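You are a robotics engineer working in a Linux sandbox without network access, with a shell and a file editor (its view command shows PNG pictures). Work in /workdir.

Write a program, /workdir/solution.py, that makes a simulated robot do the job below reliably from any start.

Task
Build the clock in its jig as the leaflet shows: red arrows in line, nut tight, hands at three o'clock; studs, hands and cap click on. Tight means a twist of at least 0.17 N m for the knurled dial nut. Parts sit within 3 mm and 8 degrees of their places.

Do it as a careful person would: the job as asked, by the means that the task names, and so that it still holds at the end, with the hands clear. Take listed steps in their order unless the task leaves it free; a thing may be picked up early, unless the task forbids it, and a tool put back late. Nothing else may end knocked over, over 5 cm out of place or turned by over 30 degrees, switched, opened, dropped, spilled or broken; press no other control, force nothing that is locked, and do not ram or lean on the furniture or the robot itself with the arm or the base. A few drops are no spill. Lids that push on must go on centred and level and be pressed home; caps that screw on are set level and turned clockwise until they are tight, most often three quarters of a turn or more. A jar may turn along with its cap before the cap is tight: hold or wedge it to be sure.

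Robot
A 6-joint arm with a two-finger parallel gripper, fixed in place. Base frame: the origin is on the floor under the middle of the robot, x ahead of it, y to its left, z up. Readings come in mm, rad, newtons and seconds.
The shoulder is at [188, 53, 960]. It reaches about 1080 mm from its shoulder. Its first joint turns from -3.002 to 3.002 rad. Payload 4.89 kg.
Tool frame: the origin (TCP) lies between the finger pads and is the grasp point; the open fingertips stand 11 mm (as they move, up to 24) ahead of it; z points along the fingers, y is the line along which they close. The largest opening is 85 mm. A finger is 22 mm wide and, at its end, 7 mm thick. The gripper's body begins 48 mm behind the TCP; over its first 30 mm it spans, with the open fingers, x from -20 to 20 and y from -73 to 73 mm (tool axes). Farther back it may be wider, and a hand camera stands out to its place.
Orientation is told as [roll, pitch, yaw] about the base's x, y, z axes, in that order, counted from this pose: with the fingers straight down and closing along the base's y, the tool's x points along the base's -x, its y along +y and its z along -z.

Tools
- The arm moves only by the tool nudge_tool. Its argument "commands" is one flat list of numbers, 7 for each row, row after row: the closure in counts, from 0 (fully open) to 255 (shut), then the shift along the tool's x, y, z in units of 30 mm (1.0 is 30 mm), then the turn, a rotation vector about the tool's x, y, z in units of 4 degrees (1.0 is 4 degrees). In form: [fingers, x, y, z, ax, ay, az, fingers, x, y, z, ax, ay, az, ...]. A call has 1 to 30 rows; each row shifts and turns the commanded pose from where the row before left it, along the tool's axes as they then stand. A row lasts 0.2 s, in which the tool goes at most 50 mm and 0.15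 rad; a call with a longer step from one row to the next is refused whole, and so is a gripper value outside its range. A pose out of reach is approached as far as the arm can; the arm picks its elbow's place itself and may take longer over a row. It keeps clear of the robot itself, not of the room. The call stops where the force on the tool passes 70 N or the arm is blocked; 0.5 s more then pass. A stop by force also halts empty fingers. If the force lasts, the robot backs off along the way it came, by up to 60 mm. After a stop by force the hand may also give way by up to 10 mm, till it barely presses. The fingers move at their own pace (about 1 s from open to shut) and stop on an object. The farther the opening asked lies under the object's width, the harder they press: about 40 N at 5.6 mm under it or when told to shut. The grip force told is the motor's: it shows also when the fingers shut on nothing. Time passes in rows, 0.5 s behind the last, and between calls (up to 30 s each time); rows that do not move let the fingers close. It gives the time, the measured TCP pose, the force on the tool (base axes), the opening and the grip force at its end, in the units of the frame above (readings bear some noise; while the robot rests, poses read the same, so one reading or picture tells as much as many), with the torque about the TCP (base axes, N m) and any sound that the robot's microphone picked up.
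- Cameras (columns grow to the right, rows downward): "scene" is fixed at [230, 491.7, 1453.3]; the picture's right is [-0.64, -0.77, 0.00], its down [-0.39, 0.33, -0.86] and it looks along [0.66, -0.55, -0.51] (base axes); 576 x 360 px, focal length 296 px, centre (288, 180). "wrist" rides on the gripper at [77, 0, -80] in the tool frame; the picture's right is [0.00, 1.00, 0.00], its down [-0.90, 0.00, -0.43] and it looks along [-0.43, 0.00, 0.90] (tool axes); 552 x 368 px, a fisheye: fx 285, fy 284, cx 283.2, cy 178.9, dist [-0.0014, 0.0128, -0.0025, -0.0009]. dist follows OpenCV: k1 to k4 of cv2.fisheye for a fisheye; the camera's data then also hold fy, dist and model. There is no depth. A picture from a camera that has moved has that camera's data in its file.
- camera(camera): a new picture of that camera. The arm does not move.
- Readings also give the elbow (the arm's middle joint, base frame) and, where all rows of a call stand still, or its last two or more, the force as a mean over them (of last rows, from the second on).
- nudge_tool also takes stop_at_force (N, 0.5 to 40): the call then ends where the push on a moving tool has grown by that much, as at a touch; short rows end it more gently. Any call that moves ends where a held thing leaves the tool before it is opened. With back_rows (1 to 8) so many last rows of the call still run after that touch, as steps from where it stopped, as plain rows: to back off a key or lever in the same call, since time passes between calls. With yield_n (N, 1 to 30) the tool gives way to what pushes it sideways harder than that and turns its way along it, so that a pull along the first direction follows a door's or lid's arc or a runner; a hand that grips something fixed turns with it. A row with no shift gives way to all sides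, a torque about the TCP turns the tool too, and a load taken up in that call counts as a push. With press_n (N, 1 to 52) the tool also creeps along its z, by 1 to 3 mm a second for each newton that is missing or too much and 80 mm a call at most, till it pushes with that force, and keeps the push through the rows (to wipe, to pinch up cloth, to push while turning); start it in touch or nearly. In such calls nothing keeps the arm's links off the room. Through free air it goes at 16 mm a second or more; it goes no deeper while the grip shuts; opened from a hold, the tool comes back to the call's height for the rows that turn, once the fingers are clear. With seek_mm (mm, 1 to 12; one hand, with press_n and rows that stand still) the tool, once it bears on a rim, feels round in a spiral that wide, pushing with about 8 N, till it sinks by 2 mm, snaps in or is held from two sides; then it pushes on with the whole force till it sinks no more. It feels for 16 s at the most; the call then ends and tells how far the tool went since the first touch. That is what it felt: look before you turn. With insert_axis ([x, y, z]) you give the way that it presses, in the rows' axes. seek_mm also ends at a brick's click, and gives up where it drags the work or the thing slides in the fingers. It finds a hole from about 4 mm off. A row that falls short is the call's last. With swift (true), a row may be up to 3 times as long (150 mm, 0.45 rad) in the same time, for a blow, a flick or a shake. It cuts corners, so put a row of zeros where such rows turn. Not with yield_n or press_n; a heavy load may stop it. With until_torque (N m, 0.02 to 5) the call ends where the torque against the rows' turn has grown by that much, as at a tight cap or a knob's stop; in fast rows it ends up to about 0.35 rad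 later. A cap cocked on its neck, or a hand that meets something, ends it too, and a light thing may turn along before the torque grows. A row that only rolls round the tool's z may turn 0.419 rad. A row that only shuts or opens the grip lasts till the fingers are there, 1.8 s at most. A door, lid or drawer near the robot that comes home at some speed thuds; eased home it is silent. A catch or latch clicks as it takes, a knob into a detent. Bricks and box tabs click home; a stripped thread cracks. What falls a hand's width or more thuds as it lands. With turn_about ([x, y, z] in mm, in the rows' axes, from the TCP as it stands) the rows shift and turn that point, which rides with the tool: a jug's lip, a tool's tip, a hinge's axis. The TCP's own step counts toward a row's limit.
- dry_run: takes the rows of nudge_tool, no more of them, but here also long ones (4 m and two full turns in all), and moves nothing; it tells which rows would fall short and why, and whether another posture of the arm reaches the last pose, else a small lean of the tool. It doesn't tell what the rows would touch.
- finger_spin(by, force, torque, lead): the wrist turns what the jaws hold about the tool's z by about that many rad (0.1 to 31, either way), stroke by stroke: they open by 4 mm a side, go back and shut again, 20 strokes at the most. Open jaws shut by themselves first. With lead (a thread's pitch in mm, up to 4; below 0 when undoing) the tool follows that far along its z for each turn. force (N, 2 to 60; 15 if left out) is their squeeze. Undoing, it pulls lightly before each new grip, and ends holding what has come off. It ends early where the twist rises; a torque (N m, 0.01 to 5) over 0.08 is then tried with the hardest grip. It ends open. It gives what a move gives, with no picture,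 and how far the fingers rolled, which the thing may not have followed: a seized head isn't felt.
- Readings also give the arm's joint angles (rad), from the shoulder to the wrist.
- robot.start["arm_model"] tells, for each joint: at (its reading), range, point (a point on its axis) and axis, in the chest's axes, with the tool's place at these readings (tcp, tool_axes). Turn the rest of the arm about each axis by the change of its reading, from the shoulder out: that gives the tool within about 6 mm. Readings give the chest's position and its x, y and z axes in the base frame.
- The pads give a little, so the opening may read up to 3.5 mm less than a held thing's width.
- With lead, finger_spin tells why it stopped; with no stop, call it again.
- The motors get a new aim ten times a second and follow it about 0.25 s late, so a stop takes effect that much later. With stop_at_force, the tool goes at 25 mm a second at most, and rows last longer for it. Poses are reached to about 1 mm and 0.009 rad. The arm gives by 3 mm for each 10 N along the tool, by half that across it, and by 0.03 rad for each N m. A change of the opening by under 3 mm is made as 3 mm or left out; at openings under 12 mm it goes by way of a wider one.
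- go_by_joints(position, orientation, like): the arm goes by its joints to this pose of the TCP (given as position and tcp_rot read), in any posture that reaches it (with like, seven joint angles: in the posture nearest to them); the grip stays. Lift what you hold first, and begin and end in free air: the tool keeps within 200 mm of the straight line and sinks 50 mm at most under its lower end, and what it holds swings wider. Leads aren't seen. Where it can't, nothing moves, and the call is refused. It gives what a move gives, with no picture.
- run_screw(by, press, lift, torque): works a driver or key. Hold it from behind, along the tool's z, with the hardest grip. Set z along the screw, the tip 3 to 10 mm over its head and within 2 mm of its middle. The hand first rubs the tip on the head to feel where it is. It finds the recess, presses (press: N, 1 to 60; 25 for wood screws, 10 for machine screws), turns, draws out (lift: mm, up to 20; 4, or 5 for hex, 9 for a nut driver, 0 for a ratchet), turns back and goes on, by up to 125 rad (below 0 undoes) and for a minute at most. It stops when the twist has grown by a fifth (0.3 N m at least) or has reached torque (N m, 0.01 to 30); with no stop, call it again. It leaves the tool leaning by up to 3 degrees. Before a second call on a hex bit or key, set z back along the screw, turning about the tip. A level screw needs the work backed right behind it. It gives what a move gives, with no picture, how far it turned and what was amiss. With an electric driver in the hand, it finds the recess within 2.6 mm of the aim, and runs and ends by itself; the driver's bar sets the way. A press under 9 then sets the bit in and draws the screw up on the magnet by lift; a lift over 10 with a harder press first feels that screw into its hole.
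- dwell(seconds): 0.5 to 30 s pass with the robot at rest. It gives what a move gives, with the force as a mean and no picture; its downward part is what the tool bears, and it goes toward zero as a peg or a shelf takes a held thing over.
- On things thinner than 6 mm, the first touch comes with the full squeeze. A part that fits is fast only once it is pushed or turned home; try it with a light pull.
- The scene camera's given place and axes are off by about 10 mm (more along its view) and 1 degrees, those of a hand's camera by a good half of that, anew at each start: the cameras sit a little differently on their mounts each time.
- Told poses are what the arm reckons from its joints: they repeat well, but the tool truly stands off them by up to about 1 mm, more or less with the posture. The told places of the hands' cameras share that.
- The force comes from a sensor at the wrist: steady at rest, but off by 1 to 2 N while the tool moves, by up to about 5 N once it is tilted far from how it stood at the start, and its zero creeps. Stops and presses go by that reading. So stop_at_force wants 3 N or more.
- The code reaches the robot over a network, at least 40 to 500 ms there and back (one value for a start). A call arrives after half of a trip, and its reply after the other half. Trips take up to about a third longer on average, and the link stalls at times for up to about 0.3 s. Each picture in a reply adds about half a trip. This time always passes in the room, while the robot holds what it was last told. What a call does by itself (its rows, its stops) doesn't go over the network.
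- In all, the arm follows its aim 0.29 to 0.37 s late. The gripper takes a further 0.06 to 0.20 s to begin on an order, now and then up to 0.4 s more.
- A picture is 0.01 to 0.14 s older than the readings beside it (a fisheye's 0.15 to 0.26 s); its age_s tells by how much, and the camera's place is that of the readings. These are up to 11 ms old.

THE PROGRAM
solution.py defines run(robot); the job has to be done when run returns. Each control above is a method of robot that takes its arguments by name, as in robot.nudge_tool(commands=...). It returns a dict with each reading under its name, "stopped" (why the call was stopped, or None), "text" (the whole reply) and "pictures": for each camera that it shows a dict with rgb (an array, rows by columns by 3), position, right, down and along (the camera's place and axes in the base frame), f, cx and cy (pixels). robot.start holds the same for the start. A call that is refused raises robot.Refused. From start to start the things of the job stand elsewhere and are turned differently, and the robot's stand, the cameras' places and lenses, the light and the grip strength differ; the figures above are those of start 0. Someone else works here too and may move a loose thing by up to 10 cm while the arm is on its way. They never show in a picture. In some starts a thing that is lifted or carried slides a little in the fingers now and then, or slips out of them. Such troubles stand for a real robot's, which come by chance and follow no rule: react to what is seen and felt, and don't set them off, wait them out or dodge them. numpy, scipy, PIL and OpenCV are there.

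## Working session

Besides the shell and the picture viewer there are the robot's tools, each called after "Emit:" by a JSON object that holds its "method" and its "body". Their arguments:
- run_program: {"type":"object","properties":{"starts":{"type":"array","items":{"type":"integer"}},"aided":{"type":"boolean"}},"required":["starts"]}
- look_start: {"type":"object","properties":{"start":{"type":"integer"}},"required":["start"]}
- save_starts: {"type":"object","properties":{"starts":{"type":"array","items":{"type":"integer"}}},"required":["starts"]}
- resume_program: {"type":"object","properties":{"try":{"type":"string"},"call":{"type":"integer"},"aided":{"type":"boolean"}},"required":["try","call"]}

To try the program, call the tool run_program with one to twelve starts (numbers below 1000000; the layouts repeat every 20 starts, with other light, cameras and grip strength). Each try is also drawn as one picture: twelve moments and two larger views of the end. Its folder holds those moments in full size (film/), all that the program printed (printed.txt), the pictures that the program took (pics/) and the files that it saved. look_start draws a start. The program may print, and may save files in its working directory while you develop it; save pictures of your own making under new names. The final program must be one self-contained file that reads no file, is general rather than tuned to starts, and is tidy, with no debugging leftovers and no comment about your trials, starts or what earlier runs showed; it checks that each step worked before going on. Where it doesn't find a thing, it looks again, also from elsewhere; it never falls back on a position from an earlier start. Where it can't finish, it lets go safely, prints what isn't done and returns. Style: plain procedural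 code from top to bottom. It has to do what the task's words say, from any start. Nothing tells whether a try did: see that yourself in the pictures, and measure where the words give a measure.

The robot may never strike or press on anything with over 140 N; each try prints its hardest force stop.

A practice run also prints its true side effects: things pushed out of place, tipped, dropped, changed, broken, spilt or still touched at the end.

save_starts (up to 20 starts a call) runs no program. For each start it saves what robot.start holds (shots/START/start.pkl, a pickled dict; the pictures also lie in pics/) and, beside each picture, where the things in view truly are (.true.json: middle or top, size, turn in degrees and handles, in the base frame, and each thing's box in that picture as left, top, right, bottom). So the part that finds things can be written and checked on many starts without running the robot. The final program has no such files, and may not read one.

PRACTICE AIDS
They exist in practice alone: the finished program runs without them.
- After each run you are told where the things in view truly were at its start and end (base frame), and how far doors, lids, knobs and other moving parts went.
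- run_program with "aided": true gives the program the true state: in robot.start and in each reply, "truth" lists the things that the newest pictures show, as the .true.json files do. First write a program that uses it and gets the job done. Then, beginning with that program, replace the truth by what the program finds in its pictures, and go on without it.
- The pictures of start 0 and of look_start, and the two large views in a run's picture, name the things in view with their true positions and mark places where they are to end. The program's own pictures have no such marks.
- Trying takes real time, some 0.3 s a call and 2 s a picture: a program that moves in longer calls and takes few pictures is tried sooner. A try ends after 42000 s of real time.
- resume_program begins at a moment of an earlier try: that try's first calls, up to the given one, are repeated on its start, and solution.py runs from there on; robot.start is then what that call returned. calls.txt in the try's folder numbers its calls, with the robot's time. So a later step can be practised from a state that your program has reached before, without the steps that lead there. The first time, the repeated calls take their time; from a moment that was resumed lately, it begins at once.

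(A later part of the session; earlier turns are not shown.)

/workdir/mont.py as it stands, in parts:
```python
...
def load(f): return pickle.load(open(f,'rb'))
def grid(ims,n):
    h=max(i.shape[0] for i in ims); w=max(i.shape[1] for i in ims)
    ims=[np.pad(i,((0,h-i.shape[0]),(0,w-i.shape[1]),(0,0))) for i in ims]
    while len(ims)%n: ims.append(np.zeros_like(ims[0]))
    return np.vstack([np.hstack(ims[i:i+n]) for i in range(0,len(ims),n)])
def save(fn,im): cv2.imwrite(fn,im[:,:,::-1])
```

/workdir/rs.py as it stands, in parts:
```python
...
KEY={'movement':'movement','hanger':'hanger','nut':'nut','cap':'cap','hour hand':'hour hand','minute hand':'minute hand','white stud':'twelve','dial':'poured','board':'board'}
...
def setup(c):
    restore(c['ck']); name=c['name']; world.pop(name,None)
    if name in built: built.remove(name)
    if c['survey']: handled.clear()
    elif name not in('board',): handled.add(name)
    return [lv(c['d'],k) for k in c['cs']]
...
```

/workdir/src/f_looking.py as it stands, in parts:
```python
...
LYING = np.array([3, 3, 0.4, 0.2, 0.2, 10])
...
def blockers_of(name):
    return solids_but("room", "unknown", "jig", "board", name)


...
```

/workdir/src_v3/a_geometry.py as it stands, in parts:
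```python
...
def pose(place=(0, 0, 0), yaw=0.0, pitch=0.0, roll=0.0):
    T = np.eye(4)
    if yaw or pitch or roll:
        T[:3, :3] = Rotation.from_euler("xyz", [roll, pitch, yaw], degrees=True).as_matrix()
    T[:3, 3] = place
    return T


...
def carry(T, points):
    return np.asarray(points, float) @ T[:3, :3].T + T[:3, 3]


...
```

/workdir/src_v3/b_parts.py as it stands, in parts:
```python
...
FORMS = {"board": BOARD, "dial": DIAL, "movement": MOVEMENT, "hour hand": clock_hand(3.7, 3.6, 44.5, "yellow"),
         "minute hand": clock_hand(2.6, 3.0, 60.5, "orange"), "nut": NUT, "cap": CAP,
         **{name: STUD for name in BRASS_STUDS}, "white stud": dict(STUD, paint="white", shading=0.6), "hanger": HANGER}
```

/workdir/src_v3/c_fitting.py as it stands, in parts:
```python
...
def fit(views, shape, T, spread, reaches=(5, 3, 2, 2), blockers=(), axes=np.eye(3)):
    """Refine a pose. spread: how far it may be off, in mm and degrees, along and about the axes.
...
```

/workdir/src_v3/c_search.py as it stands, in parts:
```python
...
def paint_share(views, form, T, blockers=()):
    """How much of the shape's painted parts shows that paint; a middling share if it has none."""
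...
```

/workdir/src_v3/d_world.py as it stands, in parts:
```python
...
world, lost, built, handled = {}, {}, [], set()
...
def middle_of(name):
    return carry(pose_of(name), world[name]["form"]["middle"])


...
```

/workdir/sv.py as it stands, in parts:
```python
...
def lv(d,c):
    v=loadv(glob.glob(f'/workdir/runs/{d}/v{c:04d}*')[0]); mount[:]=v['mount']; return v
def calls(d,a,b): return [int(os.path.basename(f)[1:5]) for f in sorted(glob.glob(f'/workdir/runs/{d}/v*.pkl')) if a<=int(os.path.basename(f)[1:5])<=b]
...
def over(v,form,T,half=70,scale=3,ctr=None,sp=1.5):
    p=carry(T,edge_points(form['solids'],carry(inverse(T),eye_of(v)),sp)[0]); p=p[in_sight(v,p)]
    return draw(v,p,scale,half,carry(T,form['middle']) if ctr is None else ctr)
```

```bash
cd /workdir && cat rs.py ed.py lib.py mk.sh lg.sh && cat devrun.py && cat mont.py && sed -n 1,80p sv.py
```

```text
"""dataset of close views for recognise: (run, calls, name, checkpoint, point, truth near)"""
from sv import *
import re
KEY={'movement':'movement','hanger':'hanger','nut':'nut','cap':'cap','hour hand':'hour hand','minute hand':'minute hand','white stud':'twelve','dial':'poured','board':'board'}
def build():
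    out=[]
    for f in sorted(glob.glob('/workdir/runs/02[5-9]*/log.txt')+glob.glob('/workdir/runs/03*/log.txt')):
        d=f.split('/')[-2]; vc=calls(d,0,9999); last=0; prev=0
        cks=sorted((load(c)['n'],c) for c in glob.glob(f'/workdir/runs/{d}/ck*.pkl'))
        for l in open(f):
            if l.startswith('#'): last=int(l.split()[0][1:])
            m=re.match(r'  > recognise (.*?) q=([\d.]+) \[(.*?)\] \[(.*?)\]',l)
            if not m: continue
            cs=[c for c in vc if prev<c<=last+1][-3:]; prev=last+1
            if not cs: continue
            name=m[1]; vs=[load(glob.glob(f'/workdir/runs/{d}/v{c:04d}*')[0]) for c in cs]
            A=np.zeros((3,3)); b=np.zeros(3)
            for v in vs:
                e=carry(v['tool'],(77,0,-80)); u=v['tool'][:3,:3]@unit(np.array([-.36,0,.93])); M=np.eye(3)-np.outer(u,u); A+=M; b+=M@e
            P=np.linalg.lstsq(A,b,rcond=None)[0]
            before=[c for n,c in cks if n<=cs[0]]; after=[c for n,c in cks if n>cs[0]]
            ck=before[-1] if before and not before[-1].endswith('ck00.pkl') else (after[0] if after else None)
            tr=[t for v in vs for t in (v['truth'] or []) if KEY.get(name,'hour stud') in t['name'] and (name=='nut' or 'nut' not in t['name'])]
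            tr=sorted(tr,key=lambda t:np.linalg.norm(t['centre']-P))[:1]
            out.append(dict(d=d,cs=cs,name=name,q=float(m[2]),old=pose([float(x) for x in m[3].split()],*[float(x) for x in m[4].split()][::-1]),P=P,ck=ck,survey=not before or before[-1].endswith('ck00.pkl'),aided=any(v['truth'] for v in vs),truth=tr[0] if tr else None))
    pickle.dump(out,open('/workdir/rs.pkl','wb')); return out
def setup(c):
    restore(c['ck']); name=c['name']; world.pop(name,None)
    if name in built: built.remove(name)
    if c['survey']: handled.clear()
    elif name not in('board',): handled.add(name)
    return [lv(c['d'],k) for k in c['cs']]
if __name__=='__main__':
    import collections
    o=build(); print(len(o)); C=collections.Counter()
    for c in o:
        near=c['truth'] is not None and np.linalg.norm((c['truth']['centre']-c['P'])[:2])<45
        C[c['name'][:10],'survey' if c['survey'] else 'later','aided' if c['aided'] else '-','near' if near else 'no', 'ok' if c['q']>.45 else 'low']+=1
    for k in sorted(C): print(*k,C[k],end=' | ')
import re
def sub(f,a,b):
    f='/workdir/src/'+f.replace('.py','')+'.py'; s=open(f).read(); assert s.count(a)==1,(f,a,s.count(a)); open(f,'w').write(s.replace(a,b))
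def rep(f,name,new):
    """replace a top-level function (up to the next top-level statement)"""
    f='/workdir/src/'+f.replace('.py','')+'.py'; s=open(f).read()
    m=re.search(r'^def %s\(.*?(?=^[^\s]|\Z)'%name,s,re.S|re.M); assert m,(f,name)
    new=new.strip('\n'); tail='\n\n\n' if m.end()<len(s) else '\n'
    open(f,'w').write(s[:m.start()]+(new+tail if new else '')+s[m.end():])
import glob,pickle
for _f in sorted(glob.glob('/workdir/src/[a-z]_*.py')): exec(compile(open(_f).read(),_f,'exec'))
from mont import grid,save,load
def oldview(f):
    d=load(f); T=np.eye(4); T[:3,:3]=d['R']; T[:3,3]=d['p']
    v=new_view(d['pic'],T,d['r']['grip_width']); v['truth']=d['truth']; return v
def draw(view,pts,scale=3,half=None,ctr=None,col=(0,255,0)):
    uv=project(view,pts) if len(pts) else np.zeros((0,2))
    im=view['rgb']; o=np.zeros(2)
    if half:
        c=project(view,ctr) if ctr is not None else uv.mean(0)
        o=np.round(c).astype(int)-half
        im=cv2.warpAffine(im,np.array([[1,0,-o[0]],[0,1,-o[1]]],float),(2*half,2*half))
    im=cv2.resize(im,None,fx=scale,fy=scale,interpolation=cv2.INTER_CUBIC)
    for p in (uv-o+.5)*scale-.5: cv2.circle(im,(int(round(p[0])),int(round(p[1]))),1 if scale>2.5 else 0,col,-1)
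    return im
import os,time
np.set_printoptions(suppress=True,linewidth=200,precision=2); import warnings; warnings.simplefilter("ignore")
def eul(T): return np.round(Rotation.from_matrix((T@FINGERS_DOWN)[:3,:3]).as_euler('xyz',degrees=True),1)
def peul(T): return np.round(Rotation.from_matrix(T[:3,:3]).as_euler('xyz',degrees=True),1)
class Spy:
    """logs calls, keeps truth"""
    def __init__(s,robot,verbose=False):
        s.r=robot; s.start=robot.start; s.Refused=robot.Refused; s.truth=robot.start.get('truth'); s.verbose=verbose; s.n=0; s.log=open('log.txt','w'); s.tag=''
    def __getattr__(s,name):
        def call(**kw):
            s.n+=1
            r=getattr(s.r,name)(**kw)
            if r.get('truth') and name=='camera': s.truth=r['truth']
            if name not in('camera',):
                std=('time','position','tcp_rot','ft_force','torque','grip_width','finger_force','joint','elbow','chest','mean force')
                extra=[l for l in r['text'].split('\n') if not l.startswith(std)]
                o={k:v for k,v in kw.items() if k not in('commands','insert_axis')}; o.update({'rows':len(kw['commands'])//7} if 'commands' in kw else {}); o.update({'H':r['heard']} if 'heard' in r else {})
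                line=f"#{s.n} {r.get('time')} {name[:5]} {o if name!='dwell' else ''} p={r.get('position')} F={r.get('mean force',r.get('ft_force'))} M={r.get('torque')} w={r.get('grip_width')}/{r.get('finger_force')} {str(extra or '').replace('; the commanded pose is now the measured one','').replace('the force on the tool changed by as much as was asked','FORCE')}"
                print(line,file=s.log,flush=True)
                if s.verbose and (name!='dwell' or s.verbose>1): print(line)
            return r
        return call
_look=look
def look(robot):
    v=_look(robot); v['truth']=robot.truth; v['call']=robot.n; v['mount']=mount.copy(); v['aim']=arm['aim']
    pickle.dump({k:x for k,x in v.items() if k!='smooth'},open(f'v{robot.n:04d}{robot.tag}.pkl','wb')); return v
def begin(robot,verbose=False):
    robot=Spy(robot,verbose); note(robot.start); arm['aim']=arm['tool']; 
    arm['counts']=0 if robot.start['finger_force']<5 and opening()>84 else counts_for(opening()-(8 if robot.start['finger_force']>5 else 0)); return robot
def truth(robot,name): return [t for t in robot.truth if name in t['name']]
def tr(robot,name): return [(t['centre'],t['yaw'],t['tilt'],t['foot_top_z']) for t in truth(robot,name)]
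def aimcam(c,dist,yaw,pitch,roll=0,up=0.15):
    T=hand_pose((0,0,0),yaw,pitch,roll); R=T[:3,:3]
    d=unit(R@np.array([-0.43,0,0.9])-up*R@np.array([-0.9,0,-0.43]))
    T[:3,3]=np.array(c)-d*dist-R@np.array([77,0,-80]); return T
def pp(T): return f'{T[:3,3]} {peul(T)}'
def rep(tag=''):
    r=arm['reply']; print(tag,'p',arm['tool'][:3,3],'F',r.get('mean force',r['ft_force']),'M',r['torque'],'w',r['grip_width'],r['finger_force'],r['stopped'] or '',[l for l in r['text'].split('\n') if not l.startswith(('time','position','tcp_rot','ft_force','torque','grip_width','finger_force','joint','elbow','chest','mean force'))] or '')
FLAT=[2,2,.2,.1,.1,3]
def views(robot,c,dist,ops):
    o=[]
    for op in ops: go(robot,aimcam(c,dist,*op)); o.append(look(robot))
    return o
def align0(robot,goal,n=2):
    for i in range(n+1):
        v=look(robot)
        if (gap(arm['tool'],goal)<.45 and angle_between(arm['tool'],goal)<.4) or i==n: break
        arm['aim']=arm['tool']; go(robot,goal)
    return v
def scene(robot,name):
    save(name+'.png',robot.camera(camera='scene')['pictures']['scene']['rgb'])
_tr=tr
def tr(robot,name): return [(t['centre'],t['yaw'],t['tilt']) for t in robot.truth if name in t['name'] and not (name=='dial' and t['name']!='poured dial')]
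def about(p,a): return pose(p)@pose(pitch=-a)@pose(-np.array(p))
def rep(tag=''):
    r=arm['reply']; print(tag,'p',arm['tool'][:3,3],'F',r.get('mean force',r['ft_force']),'M',r['torque'],'w',r['grip_width'],r['finger_force'],[l.split('; the commanded')[0].replace('the force on the tool changed by as much as was asked','FORCE') for l in r['text'].split('\n') if not l.startswith(('time','position','tcp_rot','ft_force','torque','grip_width','finger_force','joint','elbow','chest','mean force'))] or '')

def loadv(f):
    v=load(f); v.pop('free',None); v['smooth']=cv2.GaussianBlur(v['rgb'].astype(np.float32),(0,0),.6); return v
#!/bin/bash
# mk.sh [rundir ck [until [extra python]]] : write the dev solution.py; ck is 05 or R123
if [ -z "$1" ]; then A=""; else A=",ck='/workdir/runs/$1/ck$2.pkl',until=${3:-99}"; python3 -c "
from mont import *
print('resume call',load('/workdir/runs/$1/ck$2.pkl')['n'])"; fi
printf "import sys; sys.path.insert(0,'/workdir')\nimport devrun\nfrom devrun import *\ndef run(robot):\n    ${4:-pass}\n    devrun.main(robot$A)\n" > /workdir/solution.py
#!/bin/bash
# lg.sh rundir fromstep tostep [all]: show the log of these steps
awk -v a=$2 -v b=$3 '/> =====/{s=$3} s>=a&&s<=b' /workdir/runs/$1/log.txt | { if [ -z "$4" ]; then grep -E "^  >|stopped|'H'|seek|spin|finge"; else grep -v dwell; fi; } | sed -E "s/ M=\[[^]]*\]//; s/nudge //; s/; the commanded pose now lies[^\"]*//; s/'stop_at_force'/saf/; s/ +/ /g; s/\[ /[/g; s/ \]/]/g" | cut -c1-220
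"""dev wrapper: logs calls, saves views and a checkpoint at each step"""
import lib,sys,traceback
from lib import *
cur=[0]
def dump(robot,i,f=None):
    cur[0]=i
    st=dict(i=i,v=3,world={k:w['pose'] for k,w in world.items()},lost=dict(lost),built=list(built),arm=dict(arm),mount=mount.copy(),cast=cast.copy(),n=robot.n,handled=set(handled))
    pickle.dump(st,open(f or f'ck{i:02d}.pkl','wb'))
ALL=dict(FORMS,jig=JIG,room=ROOM,leaflet=LEAFLET,**{'dial rest':DIAL_REST})
def restore(f):
    st=load(f); world.clear(); lost.clear(); lost.update(st['lost']); built[:]=st['built']; arm.update(st['arm']); mount[:]=st['mount']; cast[:]=st['cast']; handled.clear(); handled.update(st.get('handled',st['built']))
    for k,T in st['world'].items():
        if k!='unknown': remember(k,ALL[k],T)
    if 'v' not in st and st['i']>=3: st['i']+=1
    if st.get('v',1)<3 and st['i']>7: st['i']=7+(st['i']-7)//2
    return st
R=[None]
def say(*a):
    if R[0]: print('  >',*a,file=R[0].log,flush=True)
def wrapf(name,fmt):
    f=getattr(lib,name)
    def g(*a,**k):
        r=f(*a,**k); say(name,fmt(r,*a,**k)); return r
    setattr(lib,name,g)
wrapf('check_grip',lambda r,v:f"{arm['held']} q={len(arm['looks'])} {pp(arm['grip'])}")
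wrapf('track',lambda r,v,n,*a:f"{n[0]} q={r:.2f} {pp(pose_of('dial' if 'dial' in n else n[0]))}")
wrapf('descend',lambda r,*a:f"left {r:.1f}")
wrapf('hover',lambda r,rb,g,h:f"err {(arm['tool']-raised(r,h))[:3,3]} {angle_between(arm['tool'],r):.1f} tool {eul(r)}")
wrapf('best_grasp',lambda r,n,*a:f"{n} room {r[1]:.1f} "+(f"cost {r[0]['cost']:.1f} exact {r[0]['exact']} tool {eul(pose_of(n)@r[0]['tool'])}" if r[0] else ''))
wrapf('best_rim_grasp',lambda r,*a:str(r))
wrapf('sits_right',lambda r,n,*a:f"{n} {r} {pp(pose_of(n))}")
_lk=lib.likeness
def lk(views,name,T,*a,**k):
    r=_lk(views,name,T,*a,**k); who=sys._getframe(1).f_code.co_name
    if who in('sight_again','seen_in_place') and (who!='seen_in_place' or r[1]<.35): say(who,name,f'q={r[1]:.2f} moved {(r[0]-T)[:3,3]} {angle_between(T,r[0]):.1f} -> {pp(r[0])}')
    return r
lib.likeness=lk
_rc=lib.recognise
def rc(views,name,T):
    r=_rc(views,name,T); say('recognise',name,f'q={r[1]:.2f} {pp(r[0])}'); return r
lib.recognise=rc
wrapf('look_at_seat',lambda r,rb,n,*a:f"{n} "+(pp(pose_of(n)) if n in world else 'none'))
wrapf('park',lambda r,rb,n:n)
_rec=lib.recover
def rec(robot):
    dump(robot,cur[0],f'ckR{robot.n}.pkl'); say('RECOVER',robot.n); _rec(robot)
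lib.recover=rec
def main(robot,ck=None,until=99,verbose=False,patch=None):
    t0=time.time(); robot=Spy(robot,verbose); R[0]=robot; first=0
    if ck:
        st=restore(ck); first=st['i']; robot.n=st['n']
        if patch: patch(robot)
        if 'ckR' in ck: _rec(robot)
    else: note(robot.start); arm['aim']=arm['tool']
    try:
        for i,(step,name) in enumerate(lib.STEPS):
            if first<=i<until:
                dump(robot,i); robot.tag=f'_{i:02d}'; say('=====',i,step.__name__,name,round(time.time()-t0)); lib.attempt(robot,step,name)
        dump(robot,min(until,len(lib.STEPS)))
        if until==99: withdraw(robot)
    except Exception: print(traceback.format_exc()[-700:])
    print('calls',robot.n,'wall',round(time.time()-t0))
def with_drops(names,seed,tilt=0.0):
    """practice only: let each named part fall once while it is carried to its seat"""
    rng=np.random.default_rng(seed); todo=set(names); _ins=lib.insert
    def ins(robot,name):
        if name in todo:
            todo.discard(name)
            goal=best_goal(name,arm['grip'],arm['width'],releases(name))[0]
            ps=route(arm['aim'],raised(goal@inverse(arm['grip']),50))
            if ps:
                k=int(rng.uniform(0,1)*len(ps)); 
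                if k: follow(robot,ps[:k])
                if rng.uniform()<tilt:
                    for _ in range(20):
                        T=raised(turned_about(arm['aim'][:3,3],toward(rng.uniform(0,360)),rng.uniform(30,70))@arm['aim'],30)
                        p2=route(arm['aim'],T)
                        if p2 and room_along([T],30)>10: follow(robot,p2); break
                say('DROP',name,pp(arm['tool']@arm['grip']))
                set_fingers(robot,arm['width']+10); set_fingers(robot,0)
                raise Setback('dropped for practice')
        return _ins(robot,name)
    lib.insert=ins
def fail_dial_once():
    _l=lib.lower_into_place; n=[0]
    def f(robot,home,slack):
        if arm['held']=='dial' and not n[0]: n[0]=1; raise Setback('practice')
        return _l(robot,home,slack)
    lib.lower_into_place=f

def no_push_in_insert():
    _p=lib.push_down
    def f(robot,force,rows=6,**o):
        if sys._getframe(1).f_code.co_name=='insert': return
        return _p(robot,force,rows,**o)
    lib.push_down=f
def random_drops(robot,count,tilt=0.15):
    seed=int(np.asarray(robot.start['pictures']['wrist']['rgb']).sum()); rng=np.random.default_rng(seed)
    names=[str(n) for n in rng.choice(['movement','hanger','nut','white stud',*BRASS_STUDS,'hour hand','minute hand','cap'],count,replace=False)]
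    print('drops:',names); with_drops(names,seed,tilt)
import cv2,numpy as np,glob,pickle,sys
def load(f): return pickle.load(open(f,'rb'))
def grid(ims,n):
    h=max(i.shape[0] for i in ims); w=max(i.shape[1] for i in ims)
    ims=[np.pad(i,((0,h-i.shape[0]),(0,w-i.shape[1]),(0,0))) for i in ims]
    while len(ims)%n: ims.append(np.zeros_like(ims[0]))
    return np.vstack([np.hstack(ims[i:i+n]) for i in range(0,len(ims),n)])
def save(fn,im): cv2.imwrite(fn,im[:,:,::-1])
"""sv.py rundir name call call ... : overlay of held-part fits"""
from devrun import *
def lv(d,c):
    v=loadv(glob.glob(f'/workdir/runs/{d}/v{c:04d}*')[0]); mount[:]=v['mount']; return v
def calls(d,a,b): return [int(os.path.basename(f)[1:5]) for f in sorted(glob.glob(f'/workdir/runs/{d}/v*.pkl')) if a<=int(os.path.basename(f)[1:5])<=b]
def tru(v,key): return [(t['centre'],t['yaw'],t['tilt']) for t in v['truth'] or [] if key in t['name']]
def over(v,form,T,half=70,scale=3,ctr=None,sp=1.5):
    p=carry(T,edge_points(form['solids'],carry(inverse(T),eye_of(v)),sp)[0]); p=p[in_sight(v,p)]
    return draw(v,p,scale,half,carry(T,form['middle']) if ctr is None else ctr)
```

```bash
cd /workdir; ls runs | tail -40; df -h . | tail -1
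```

```text
020_start78
020_start79
021_start82
021_start87
021_start93
021_start99
022_start110
023_start110
024_start110
025_start100
025_start102
025_start105
025_start114
026_start121
026_start123
026_start126
026_start127
027_start123
027_start126
028_start123
029_start123
030_start200
030_start203
030_start206
030_start207
031_start200
031_start201
031_start202
031_start204
031_start205
031_start208
032_start209
032_start210
032_start211
032_start212
032_start213
032_start214
032_start215
032_start216
033_start211
/dev/vda        252G   12G   70G  15% /
```

```bash
cd /workdir && cp -r src src_v4 && sed -i "s/ and (name=='nut' or 'nut' not in t\['name'\])\]/ and (name!='nut' or 'hand' not in t['name'])]/" rs.py && time python3 rs.py; python3 - <<'E'
from sv import *
v=lv('032_start213',calls('032_start213',0,9999)[20]); print([t['name'] for t in v['truth']]); print(v['truth'][0])
E
```

```text
576
board survey - no ok 6 | board survey aided near ok 14 | brass stud later - no ok 5 | brass stud later aided near low 8 | brass stud later aided near ok 96 | brass stud later aided no low 15 | brass stud later aided no ok 1 | brass stud survey - no low 4 | brass stud survey - no ok 18 | brass stud survey aided near low 2 | brass stud survey aided near ok 47 | brass stud survey aided no low 10 | cap later aided near ok 12 | cap survey - no ok 6 | cap survey aided near ok 14 | cap survey aided no low 2 | dial later - no low 4 | dial later - no ok 2 | dial later aided near ok 3 | dial later aided no low 2 | dial survey - no ok 6 | dial survey aided near ok 14 | hanger later - no ok 1 | hanger later aided near low 2 | hanger later aided near ok 11 | hanger later aided no low 27 | hanger later aided no ok 7 | hanger survey - no ok 6 | hanger survey aided near low 1 | hanger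 survey aided near ok 13 | hanger survey aided no low 8 | hour hand later aided near low 1 | hour hand later aided near ok 5 | hour hand survey - no ok 6 | hour hand survey aided near low 6 | hour hand survey aided near ok 12 | hour hand survey aided no low 2 | minute han later aided near low 4 | minute han later aided near ok 19 | minute han later aided no low 4 | minute han later aided no ok 1 | minute han survey - no ok 6 | minute han survey aided near ok 14 | movement later - no ok 1 | movement later aided near ok 9 | movement later aided no low 8 | movement later aided no ok 1 | movement survey - no ok 6 | movement survey aided near ok 14 | nut later aided near low 5 | nut later aided near ok 10 | nut later aided no low 14 | nut survey - no ok 6 | nut survey aided near ok 14 | nut survey aided no low 2 | white stud later - no ok 2 | white stud later aided near ok 12 | white stud later aided no low 2 | white stud survey - no low 2 | white stud survey - no ok 6 | white stud survey aided near ok 14 | white stud survey aided no low 1 | ['clock movement', 'clock hanger', 'poured dial', 'hour stud', 'short hour hand', 'long minute hand', 'clock parts board', 'clock leaflet']
{'name': 'clock movement', 'centre': [640.0, -326.0, 768.0], 'size': [56.0, 56.0, 57.0], 'yaw': 26.0, 'tilt': 0, 'foot_top_z': [740.0, 797.0]}
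real	0m14.763s
user	0m2.309s
sys	0m3.952s
```

```bash
cd /workdir && python3 - <<'E'
from rs import *
o=load('rs.pkl')
for i,c in enumerate(o):
    if not c['aided']: continue
    t=c['truth']; near=t is not None and np.linalg.norm((t['centre']-c['P'])[:2])<45
    mid=carry(c['old'],FORMS[c['name']]['middle'])
    err=np.linalg.norm(mid-t['centre']) if t else -1
    if (not near and c['q']>.33) or (near and (c['q']<.5 or err>3.5)):
        print(i,c['d'],c['cs'],c['name'],c['q'],'near' if near else 'NO','P',c['P'].round(),'err %.1f'%err,(t['centre'],t['tilt']) if t else None)
E
```

```text
28 026_start123 [443, 446, 450] hanger 0.61 NO P [ 932. -390.  752.] err 282.8 ([742.0, -199.0, 767.0], 19)
31 026_start123 [503, 506, 509] hanger 0.74 NO P [ 926. -214.  753.] err 197.7 ([742.0, -199.0, 767.0], 19)
34 026_start123 [562, 565, 568] hanger 0.62 NO P [ 927. -214.  752.] err 196.8 ([742.0, -199.0, 767.0], 19)
38 026_start123 [630, 633, 636] hanger 0.79 NO P [ 927. -214.  752.] err 199.1 ([742.0, -199.0, 767.0], 19)
41 026_start123 [689, 692, 695] hanger 0.8 NO P [ 926. -214.  753.] err 197.3 ([742.0, -199.0, 767.0], 19)
44 026_start123 [748, 751, 754] hanger 0.59 NO P [ 927. -214.  751.] err 196.2 ([742.0, -199.0, 767.0], 19)
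48 026_start126 [93, 96, 99] hour hand 0.44 near P [ 799. -451.  749.] err 1.3 ([799.0, -452.0, 759.0], 0)
55 026_start126 [156, 159, 162] white stud 0.48 near P [ 828. -120.  755.] err 0.9 ([828.0, -123.0, 755.0], 90)
60 026_start126 [412, 415, 418] hour hand 0.44 near P [ 799. -452.  749.] err 1.3 ([799.0, -452.0, 759.0], 0)
136 026_start127 [515, 518, 521] brass stud B 0.37 near P [ 647. -262.  756.] err 2.6 ([650.0, -263.0, 755.0], 90)
137 026_start127 [554, 557, 560] brass stud B 0.19 near P [ 676. -317.  747.] err 2.8 ([676.0, -318.0, 747.0], 90)
156 027_start123 [205, 208, 211] movement 0.76 NO P [ 643. -524.  768.] err 0.9 ([600.0, -508.0, 768.0], 0)
170 027_start126 [202, 205, 208] white stud 0.49 near P [ 829. -122.  755.] err 1.0 ([828.0, -123.0, 755.0], 90)
171 027_start126 [224, 227, 230] brass stud B 0.38 near P [ 610. -450.  748.] err 2.0 ([611.0, -445.0, 747.0], 90)
174 027_start126 [257, 260, 263] brass stud B 0.39 near P [ 609. -445.  748.] err 2.1 ([611.0, -445.0, 747.0], 90)
175 027_start126 [266, 269, 272] brass stud B 0.44 near P [ 729. -311.  749.] err 2.5 ([733.0, -311.0, 747.0], 90)
176 027_start126 [289, 292, 295] brass stud A 0.4 near P [ 612. -449.  761.] err 2.3 ([611.0, -445.0, 747.0], 90)
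179 027_start126 [322, 325, 328] brass stud A 0.36 near P [ 610. -445.  748.] err 2.4 ([611.0, -445.0, 747.0], 90)
180 027_start126 [331, 334, 337] brass stud A 0.46 near P [ 631. -572.  749.] err 4.6 ([629.0, -573.0, 747.0], 90)
189 027_start126 [775, 778, 781] nut 0.47 near P [ 731. -161.  778.] err 0.5 ([729.0, -161.0, 778.0], 0)
192 027_start126 [851, 854, 857] nut 0.46 near P [ 730. -161.  778.] err 0.4 ([729.0, -161.0, 778.0], 0)
195 027_start126 [927, 930, 933] nut 0.45 near P [ 731. -161.  778.] err 0.5 ([729.0, -161.0, 778.0], 0)
198 027_start126 [1003, 1006, 1009] nut 0.45 near P [ 730. -161.  779.] err 0.5 ([729.0, -161.0, 778.0], 0)
201 027_start126 [1079, 1082, 1085] nut 0.43 near P [ 731. -162.  778.] err 0.4 ([729.0, -161.0, 778.0], 0)
204 027_start126 [1155, 1158, 1161] nut 0.43 near P [ 729. -161.  778.] err 0.5 ([729.0, -161.0, 778.0], 0)
207 027_start126 [1231, 1234, 1237] nut 0.43 near P [ 729. -161.  778.] err 0.6 ([729.0, -161.0, 778.0], 0)
208 028_start123 [284, 287, 290] hanger 0.5 near P [ 749. -272.  759.] err 44.2 ([724.0, -253.0, 760.0], 90)
209 028_start123 [293, 296, 299] hanger 0.38 NO P [ 676. -210.  760.] err 30.4 ([724.0, -253.0, 760.0], 90)
210 028_start123 [332, 335, 338] hanger 0.37 NO P [ 676. -192.  760.] err 75.3 ([724.0, -253.0, 760.0], 90)
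211 028_start123 [341, 344, 347] hanger 0.67 NO P [ 746. -196.  760.] err 0.6 ([724.0, -253.0, 760.0], 90)
218 028_start123 [809, 812, 815] brass stud B 0.49 near P [ 574. -308.  749.] err 2.0 ([574.0, -307.0, 748.0], 48)
220 028_start123 [857, 860, 863] brass stud B 0.49 near P [ 573. -307.  748.] err 1.7 ([574.0, -307.0, 748.0], 48)
368 032_start210 [827, 830, 833] minute hand 0.38 near P [ 600. -154.  778.] err 16.9 ([593.0, -151.0, 788.0], 28)
370 032_start210 [875, 878, 881] minute hand 0.33 near P [ 592. -152.  777.] err 11.8 ([593.0, -151.0, 788.0], 28)
371 032_start210 [884, 887, 890] minute hand 0.35 near P [ 607. -150.  775.] err 10.3 ([593.0, -151.0, 788.0], 28)
372 032_start210 [950, 953, 956] minute hand 0.41 near P [ 604. -152.  776.] err 16.9 ([593.0, -151.0, 788.0], 28)
393 032_start211 [156, 159, 162] brass stud B 0.48 near P [ 820. -358.  747.] err 0.9 ([822.0, -356.0, 747.0], 90)
394 032_start211 [165, 168, 171] brass stud B 0.49 near P [ 481. -367.  747.] err 1.0 ([480.0, -367.0, 747.0], 90)
396 032_start211 [183, 186, 189] brass stud B 0.49 near P [ 821. -358.  749.] err 0.7 ([822.0, -356.0, 747.0], 90)
397 032_start211 [192, 195, 198] brass stud B 0.47 near P [ 482. -368.  747.] err 1.2 ([480.0, -367.0, 747.0], 90)
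401 032_start211 [258, 261, 264] brass stud B 0.49 near P [ 824. -356.  748.] err 0.9 ([822.0, -356.0, 747.0], 90)
409 032_start211 [673, 676, 679] brass stud A 0.48 near P [ 447. -277.  749.] err 1.1 ([446.0, -277.0, 747.0], 90)
410 032_start211 [761, 764, 767] brass stud B 0.54 NO P [ 525. -339.  749.] err 36.8 ([480.0, -367.0, 747.0], 90)
412 032_start211 [839, 842, 845] brass stud B 0.49 near P [ 506. -518.  750.] err 0.5 ([507.0, -519.0, 747.0], 90)
436 032_start212 [381, 384, 387] hanger 0.36 NO P [ 730. -220.  761.] err 100.6 ([584.0, -227.0, 749.0], 180)
445 032_start212 [940, 943, 946] brass stud C 0.46 near P [ 767. -151.  783.] err 3.3 ([767.0, -150.0, 781.0], 48)
451 032_start212 [1172, 1175, 1178] minute hand 0.75 NO P [ 580. -420.  769.] err 0.5 ([619.0, -444.0, 742.0], 5)
455 032_start213 [93, 96, 99] hour hand 0.37 near P [ 732. -487.  751.] err 1.7 ([731.0, -491.0, 759.0], 0)
461 032_start213 [147, 150, 153] brass stud B 0.0 near P [ 764. -155.  755.] err 28.3 ([778.0, -178.0, 755.0], 90)
464 032_start213 [174, 177, 180] brass stud C 0.0 near P [ 764. -155.  755.] err 27.3 ([778.0, -178.0, 755.0], 90)
467 032_start213 [201, 204, 207] hanger 0.23 near P [ 926. -609.  744.] err 10.3 ([936.0, -609.0, 745.0], 22)
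469 032_start213 [249, 252, 255] hour hand 0.34 near P [ 732. -488.  751.] err 1.6 ([731.0, -491.0, 759.0], 0)
474 032_start213 [349, 352, 355] hour hand 0.36 near P [ 732. -489.  750.] err 1.5 ([731.0, -491.0, 759.0], 0)
475 032_start213 [358, 361, 364] hour hand 0.09 near P [ 735. -501.  749.] err 9.7 ([731.0, -491.0, 759.0], 0)
478 032_start213 [444, 447, 450] hour hand 0.37 near P [ 733. -489.  747.] err 1.5 ([731.0, -491.0, 759.0], 0)
482 032_start213 [512, 515, 518] brass stud A 0.44 near P [624. -76. 749.] err 3.2 ([623.0, -77.0, 748.0], 48)
486 032_start213 [578, 581, 584] brass stud A 0.47 near P [623. -75. 749.] err 2.9 ([623.0, -77.0, 748.0], 48)
487 032_start213 [587, 590, 593] hanger 0.24 near P [ 926. -605.  745.] err 9.3 ([936.0, -609.0, 745.0], 22)
491 032_start213 [694, 697, 700] hanger 0.23 near P [ 926. -607.  746.] err 10.5 ([936.0, -609.0, 745.0], 22)
506 032_start214 [147, 150, 153] brass stud B 0.47 near P [ 664. -153.  755.] err 0.9 ([667.0, -152.0, 755.0], 90)
514 032_start214 [273, 276, 279] brass stud C 0.49 near P [ 722. -241.  747.] err 1.2 ([722.0, -237.0, 747.0], 90)
515 032_start214 [288, 291, 294] brass stud C 0.49 near P [ 721. -237.  748.] err 1.2 ([722.0, -237.0, 747.0], 90)
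518 032_start214 [571, 574, 577] brass stud C 0.44 NO P [ 723. -238.  747.] err 0.8 ([697.0, -300.0, 747.0], 90)
527 032_start214 [1042, 1045, 1048] cap 0.48 near P [809.  12. 746.] err 1.5 ([808.0, 11.0, 747.0], 90)
530 032_start214 [1154, 1157, 1160] cap 0.69 near P [ 629. -109.  778.] err 3.8 ([628.0, -110.0, 779.0], 180)
533 032_start214 [1241, 1244, 1247] cap 0.7 near P [ 630. -110.  778.] err 3.6 ([628.0, -110.0, 779.0], 180)
572 032_start216 [654, 657, 660] brass stud C 0.37 NO P [607. -52. 781.] err 13.2 ([608.0, -119.0, 777.0], 0)
573 032_start216 [663, 666, 669] brass stud C 0.41 NO P [580. -15. 782.] err 72.1 ([540.0, -47.0, 777.0], 0)
```

```bash
cd /workdir && cat > rv.py <<'E'
from rs import *
o=load('/workdir/rs.pkl')
def parts(views,name,T):
    bl=blockers_of(name)+[s for p in {"jig","board"}&set(world)-{name} for s in world[p]["solids"]]
    _,e,seen=fit(views,FORMS[name],T,LYING,(),bl); return e,seen,paint_share(views,FORMS[name],T,bl)
def show(ids,poses=None,half=50,fn='t.png',n=6,scale=2.5):
    ims=[]
    for k,i in enumerate(ids):
        c=o[i]; vs=setup(c); T=c['old'] if poses is None else poses[k]
        print(i,c['name'],'edges %.2f seen %.2f paint %.2f'%parts(vs,c['name'],T))
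        for v in (vs*3)[:3]:
            ims.append(over(v,FORMS[c['name']],T,half,scale,sp=2.5))
    save(fn,grid(ims,n))
E
python3 - <<'E'
from rv import *
show([455,48,393,506,189,372,573,31,410,482])
E
```

```text
455 hour hand edges 0.51 seen 1.00 paint 0.33
48 hour hand edges 0.58 seen 1.00 paint 0.49
393 brass stud B edges 0.48 seen 1.00 paint 0.83
506 brass stud B edges 0.48 seen 0.99 paint 0.09
189 nut edges 0.74 seen 1.00 paint 0.27
372 minute hand edges 0.42 seen 0.71 paint 0.45
573 brass stud C edges 0.43 seen 0.45 paint 0.76
31 hanger edges 0.75 seen 0.10 paint 0.40
410 brass stud B edges 0.54 seen 1.00 paint 0.85
482 brass stud A edges 0.45 seen 1.00 paint 0.75
```

View /workdir/t.png

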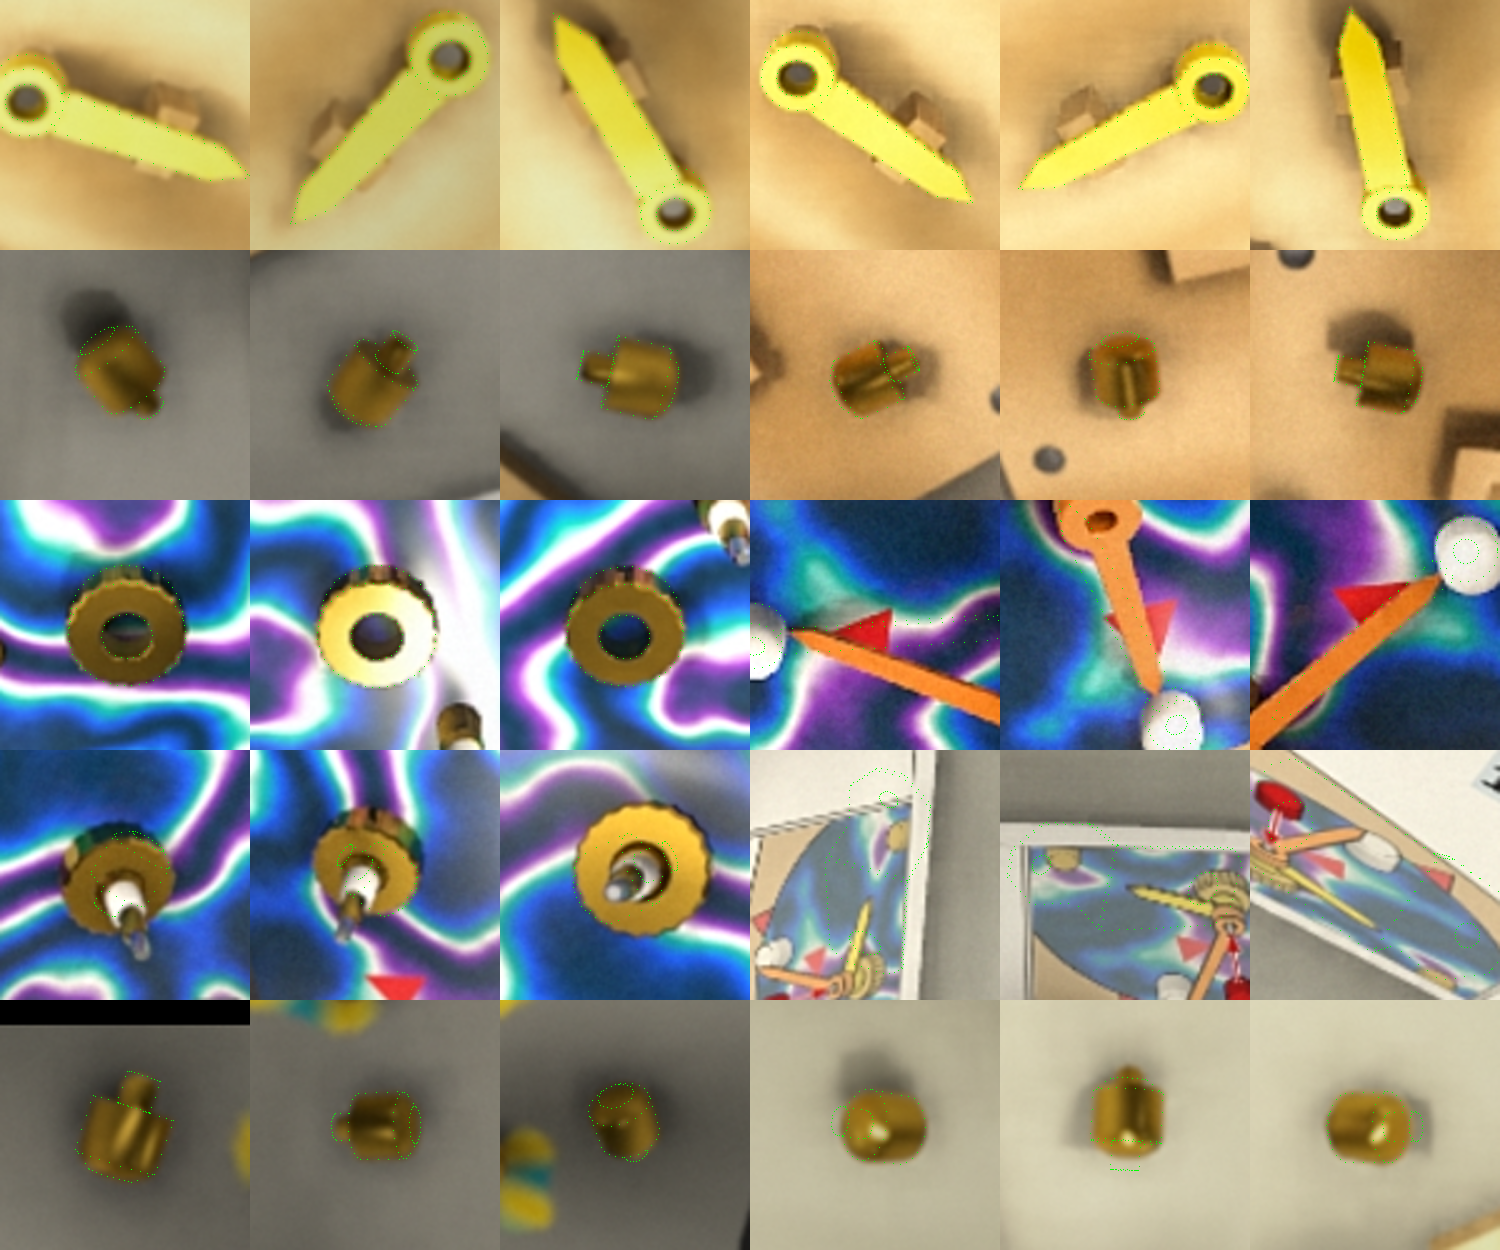

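```bash
cd /workdir && python3 - <<'E'
import re
s=open('rs.py').read()
s=s.replace("""    if c['survey']: handled.clear()""","""    for k in [k for k,w in world.items() if w['form'] is FORMS[name] and k not in built and (c['survey'] or np.linalg.norm((middle_of(k)-c['P'])[:2])<60)]: world.pop(k)
    if c['survey']: handled.clear()""")
s=s.replace("""            out.append(dict(""","""            mid=carry(pose([float(x) for x in m[3].split()],*[float(x) for x in m[4].split()][::-1]),FORMS[name]['middle'])
            out.append(dict(all=[t for v in vs for t in (v['truth'] or []) if KEY.get(name,'hour stud') in t['name'] and (name!='nut' or 'hand' not in t['name'])],""")
open('rs.py','w').write(s)
E
python3 rs.py >/dev/null; cat > rstat.py <<'E'
from rv import *
import collections
def err(c,T):
    mid=carry(T,FORMS[c['name']]['middle'])
    return min([np.linalg.norm(mid-t['centre']) for t in c['all']],default=999)
if __name__=='__main__':
  S=collections.defaultdict(list)
  for i,c in enumerate(o):
    if c['name'] in('dial','board'): continue
    good=err(c,c['old'])<3 if c['aided'] else c['q']>.5
    if not c['aided'] and not good: continue
    vs=setup(c); S[c['name'][:10],good].append((*parts(vs,c['name'],c['old']),i))
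  for k in sorted(S):
    a=np.array(S[k]); qs=(0,10,50,100) if k[1] else (0,50,90,100)
    print(k,len(a),'edges',np.percentile(a[:,0],qs),'paint',np.percentile(a[:,2],qs),'lowE',a[np.argsort(a[:,0])[:3],3].astype(int),'lowP',a[np.argsort(a[:,2])[:3],3].astype(int))
E
time python3 rstat.py
```

```text
('brass stud', np.False_) 30 edges [0.01 0.22 0.45 0.56] paint [0.   0.45 0.77 0.81] lowE [464 461 155] lowP [155 461 464]
('brass stud', np.True_) 172 edges [0.36 0.49 0.59 0.67] paint [0.73 0.78 0.83 0.9 ] lowE [179 136 171] lowP [518 460 137]
('cap', np.False_) 7 edges [0.08 0.68 0.71 0.72] paint [0.   0.91 0.91 0.91] lowE [504 503 532] lowP [503 504 530]
('cap', np.True_) 27 edges [0.48 0.65 0.77 0.82] paint [0.72 0.79 0.9  0.94] lowE [527 231 531] lowP [ 51 164 459]
('hanger', np.False_) 45 edges [0.15 0.27 0.6  0.82] paint [0.4 0.4 0.4 0.4] lowE [485 480 488] lowP [28 29 30]
('hanger', np.True_) 31 edges [0.62 0.64 0.69 0.75] paint [0.4 0.4 0.4 0.4] lowE [ 25 399 440] lowP [11 13 25]
('hour hand', False) 3 edges [0.18 0.2  0.27 0.28] paint [0.   0.   0.15 0.19] lowE [470 475 456] lowP [470 456 475]
('hour hand', np.True_) 29 edges [0.48 0.51 0.6  0.74] paint [0.31 0.33 0.7  0.84] lowE [469 474 478] lowP [469 474 478]
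('minute han', np.False_) 8 edges [0.29 0.39 0.42 0.44] paint [0.   0.31 0.43 0.45] lowE [374 370 369] lowP [374 375 373]
('minute han', np.True_) 40 edges [0.57 0.64 0.72 0.83] paint [0.51 0.6  0.84 0.92] lowE [457 501 387] lowP [450 376 378]
('movement', np.False_) 8 edges [0.05 0.06 0.11 0.11] paint [0.37 0.58 0.66 0.82] lowE [550 547 551] lowP [553 547 550]
('movement', np.True_) 31 edges [0.62 0.66 0.74 0.81] paint [0.51 0.59 0.83 0.96] lowE [385 517 405] lowP [182  47 160]
('nut', np.False_) 16 edges [0.   0.12 0.15 0.15] paint [0.   0.   0.   0.74] lowE [388 389 206] lowP [388 196 202]
('nut', np.True_) 35 edges [0.69 0.71 0.77 0.82] paint [0.26 0.27 0.55 0.8 ] lowE [502 214 400] lowP [204 207 201]
('white stud', np.False_) 5 edges [0.06 0.23 0.6  0.63] paint [0.13 0.49 0.88 0.88] lowE [168 521 520] lowP [168 521 520]
('white stud', np.True_) 32 edges [0.5  0.54 0.59 0.68] paint [0.78 0.8  0.85 0.97] lowE [170  55 510] lowP [321  61 245]
real	0m42.913s
user	0m36.671s
sys	0m2.336s
```

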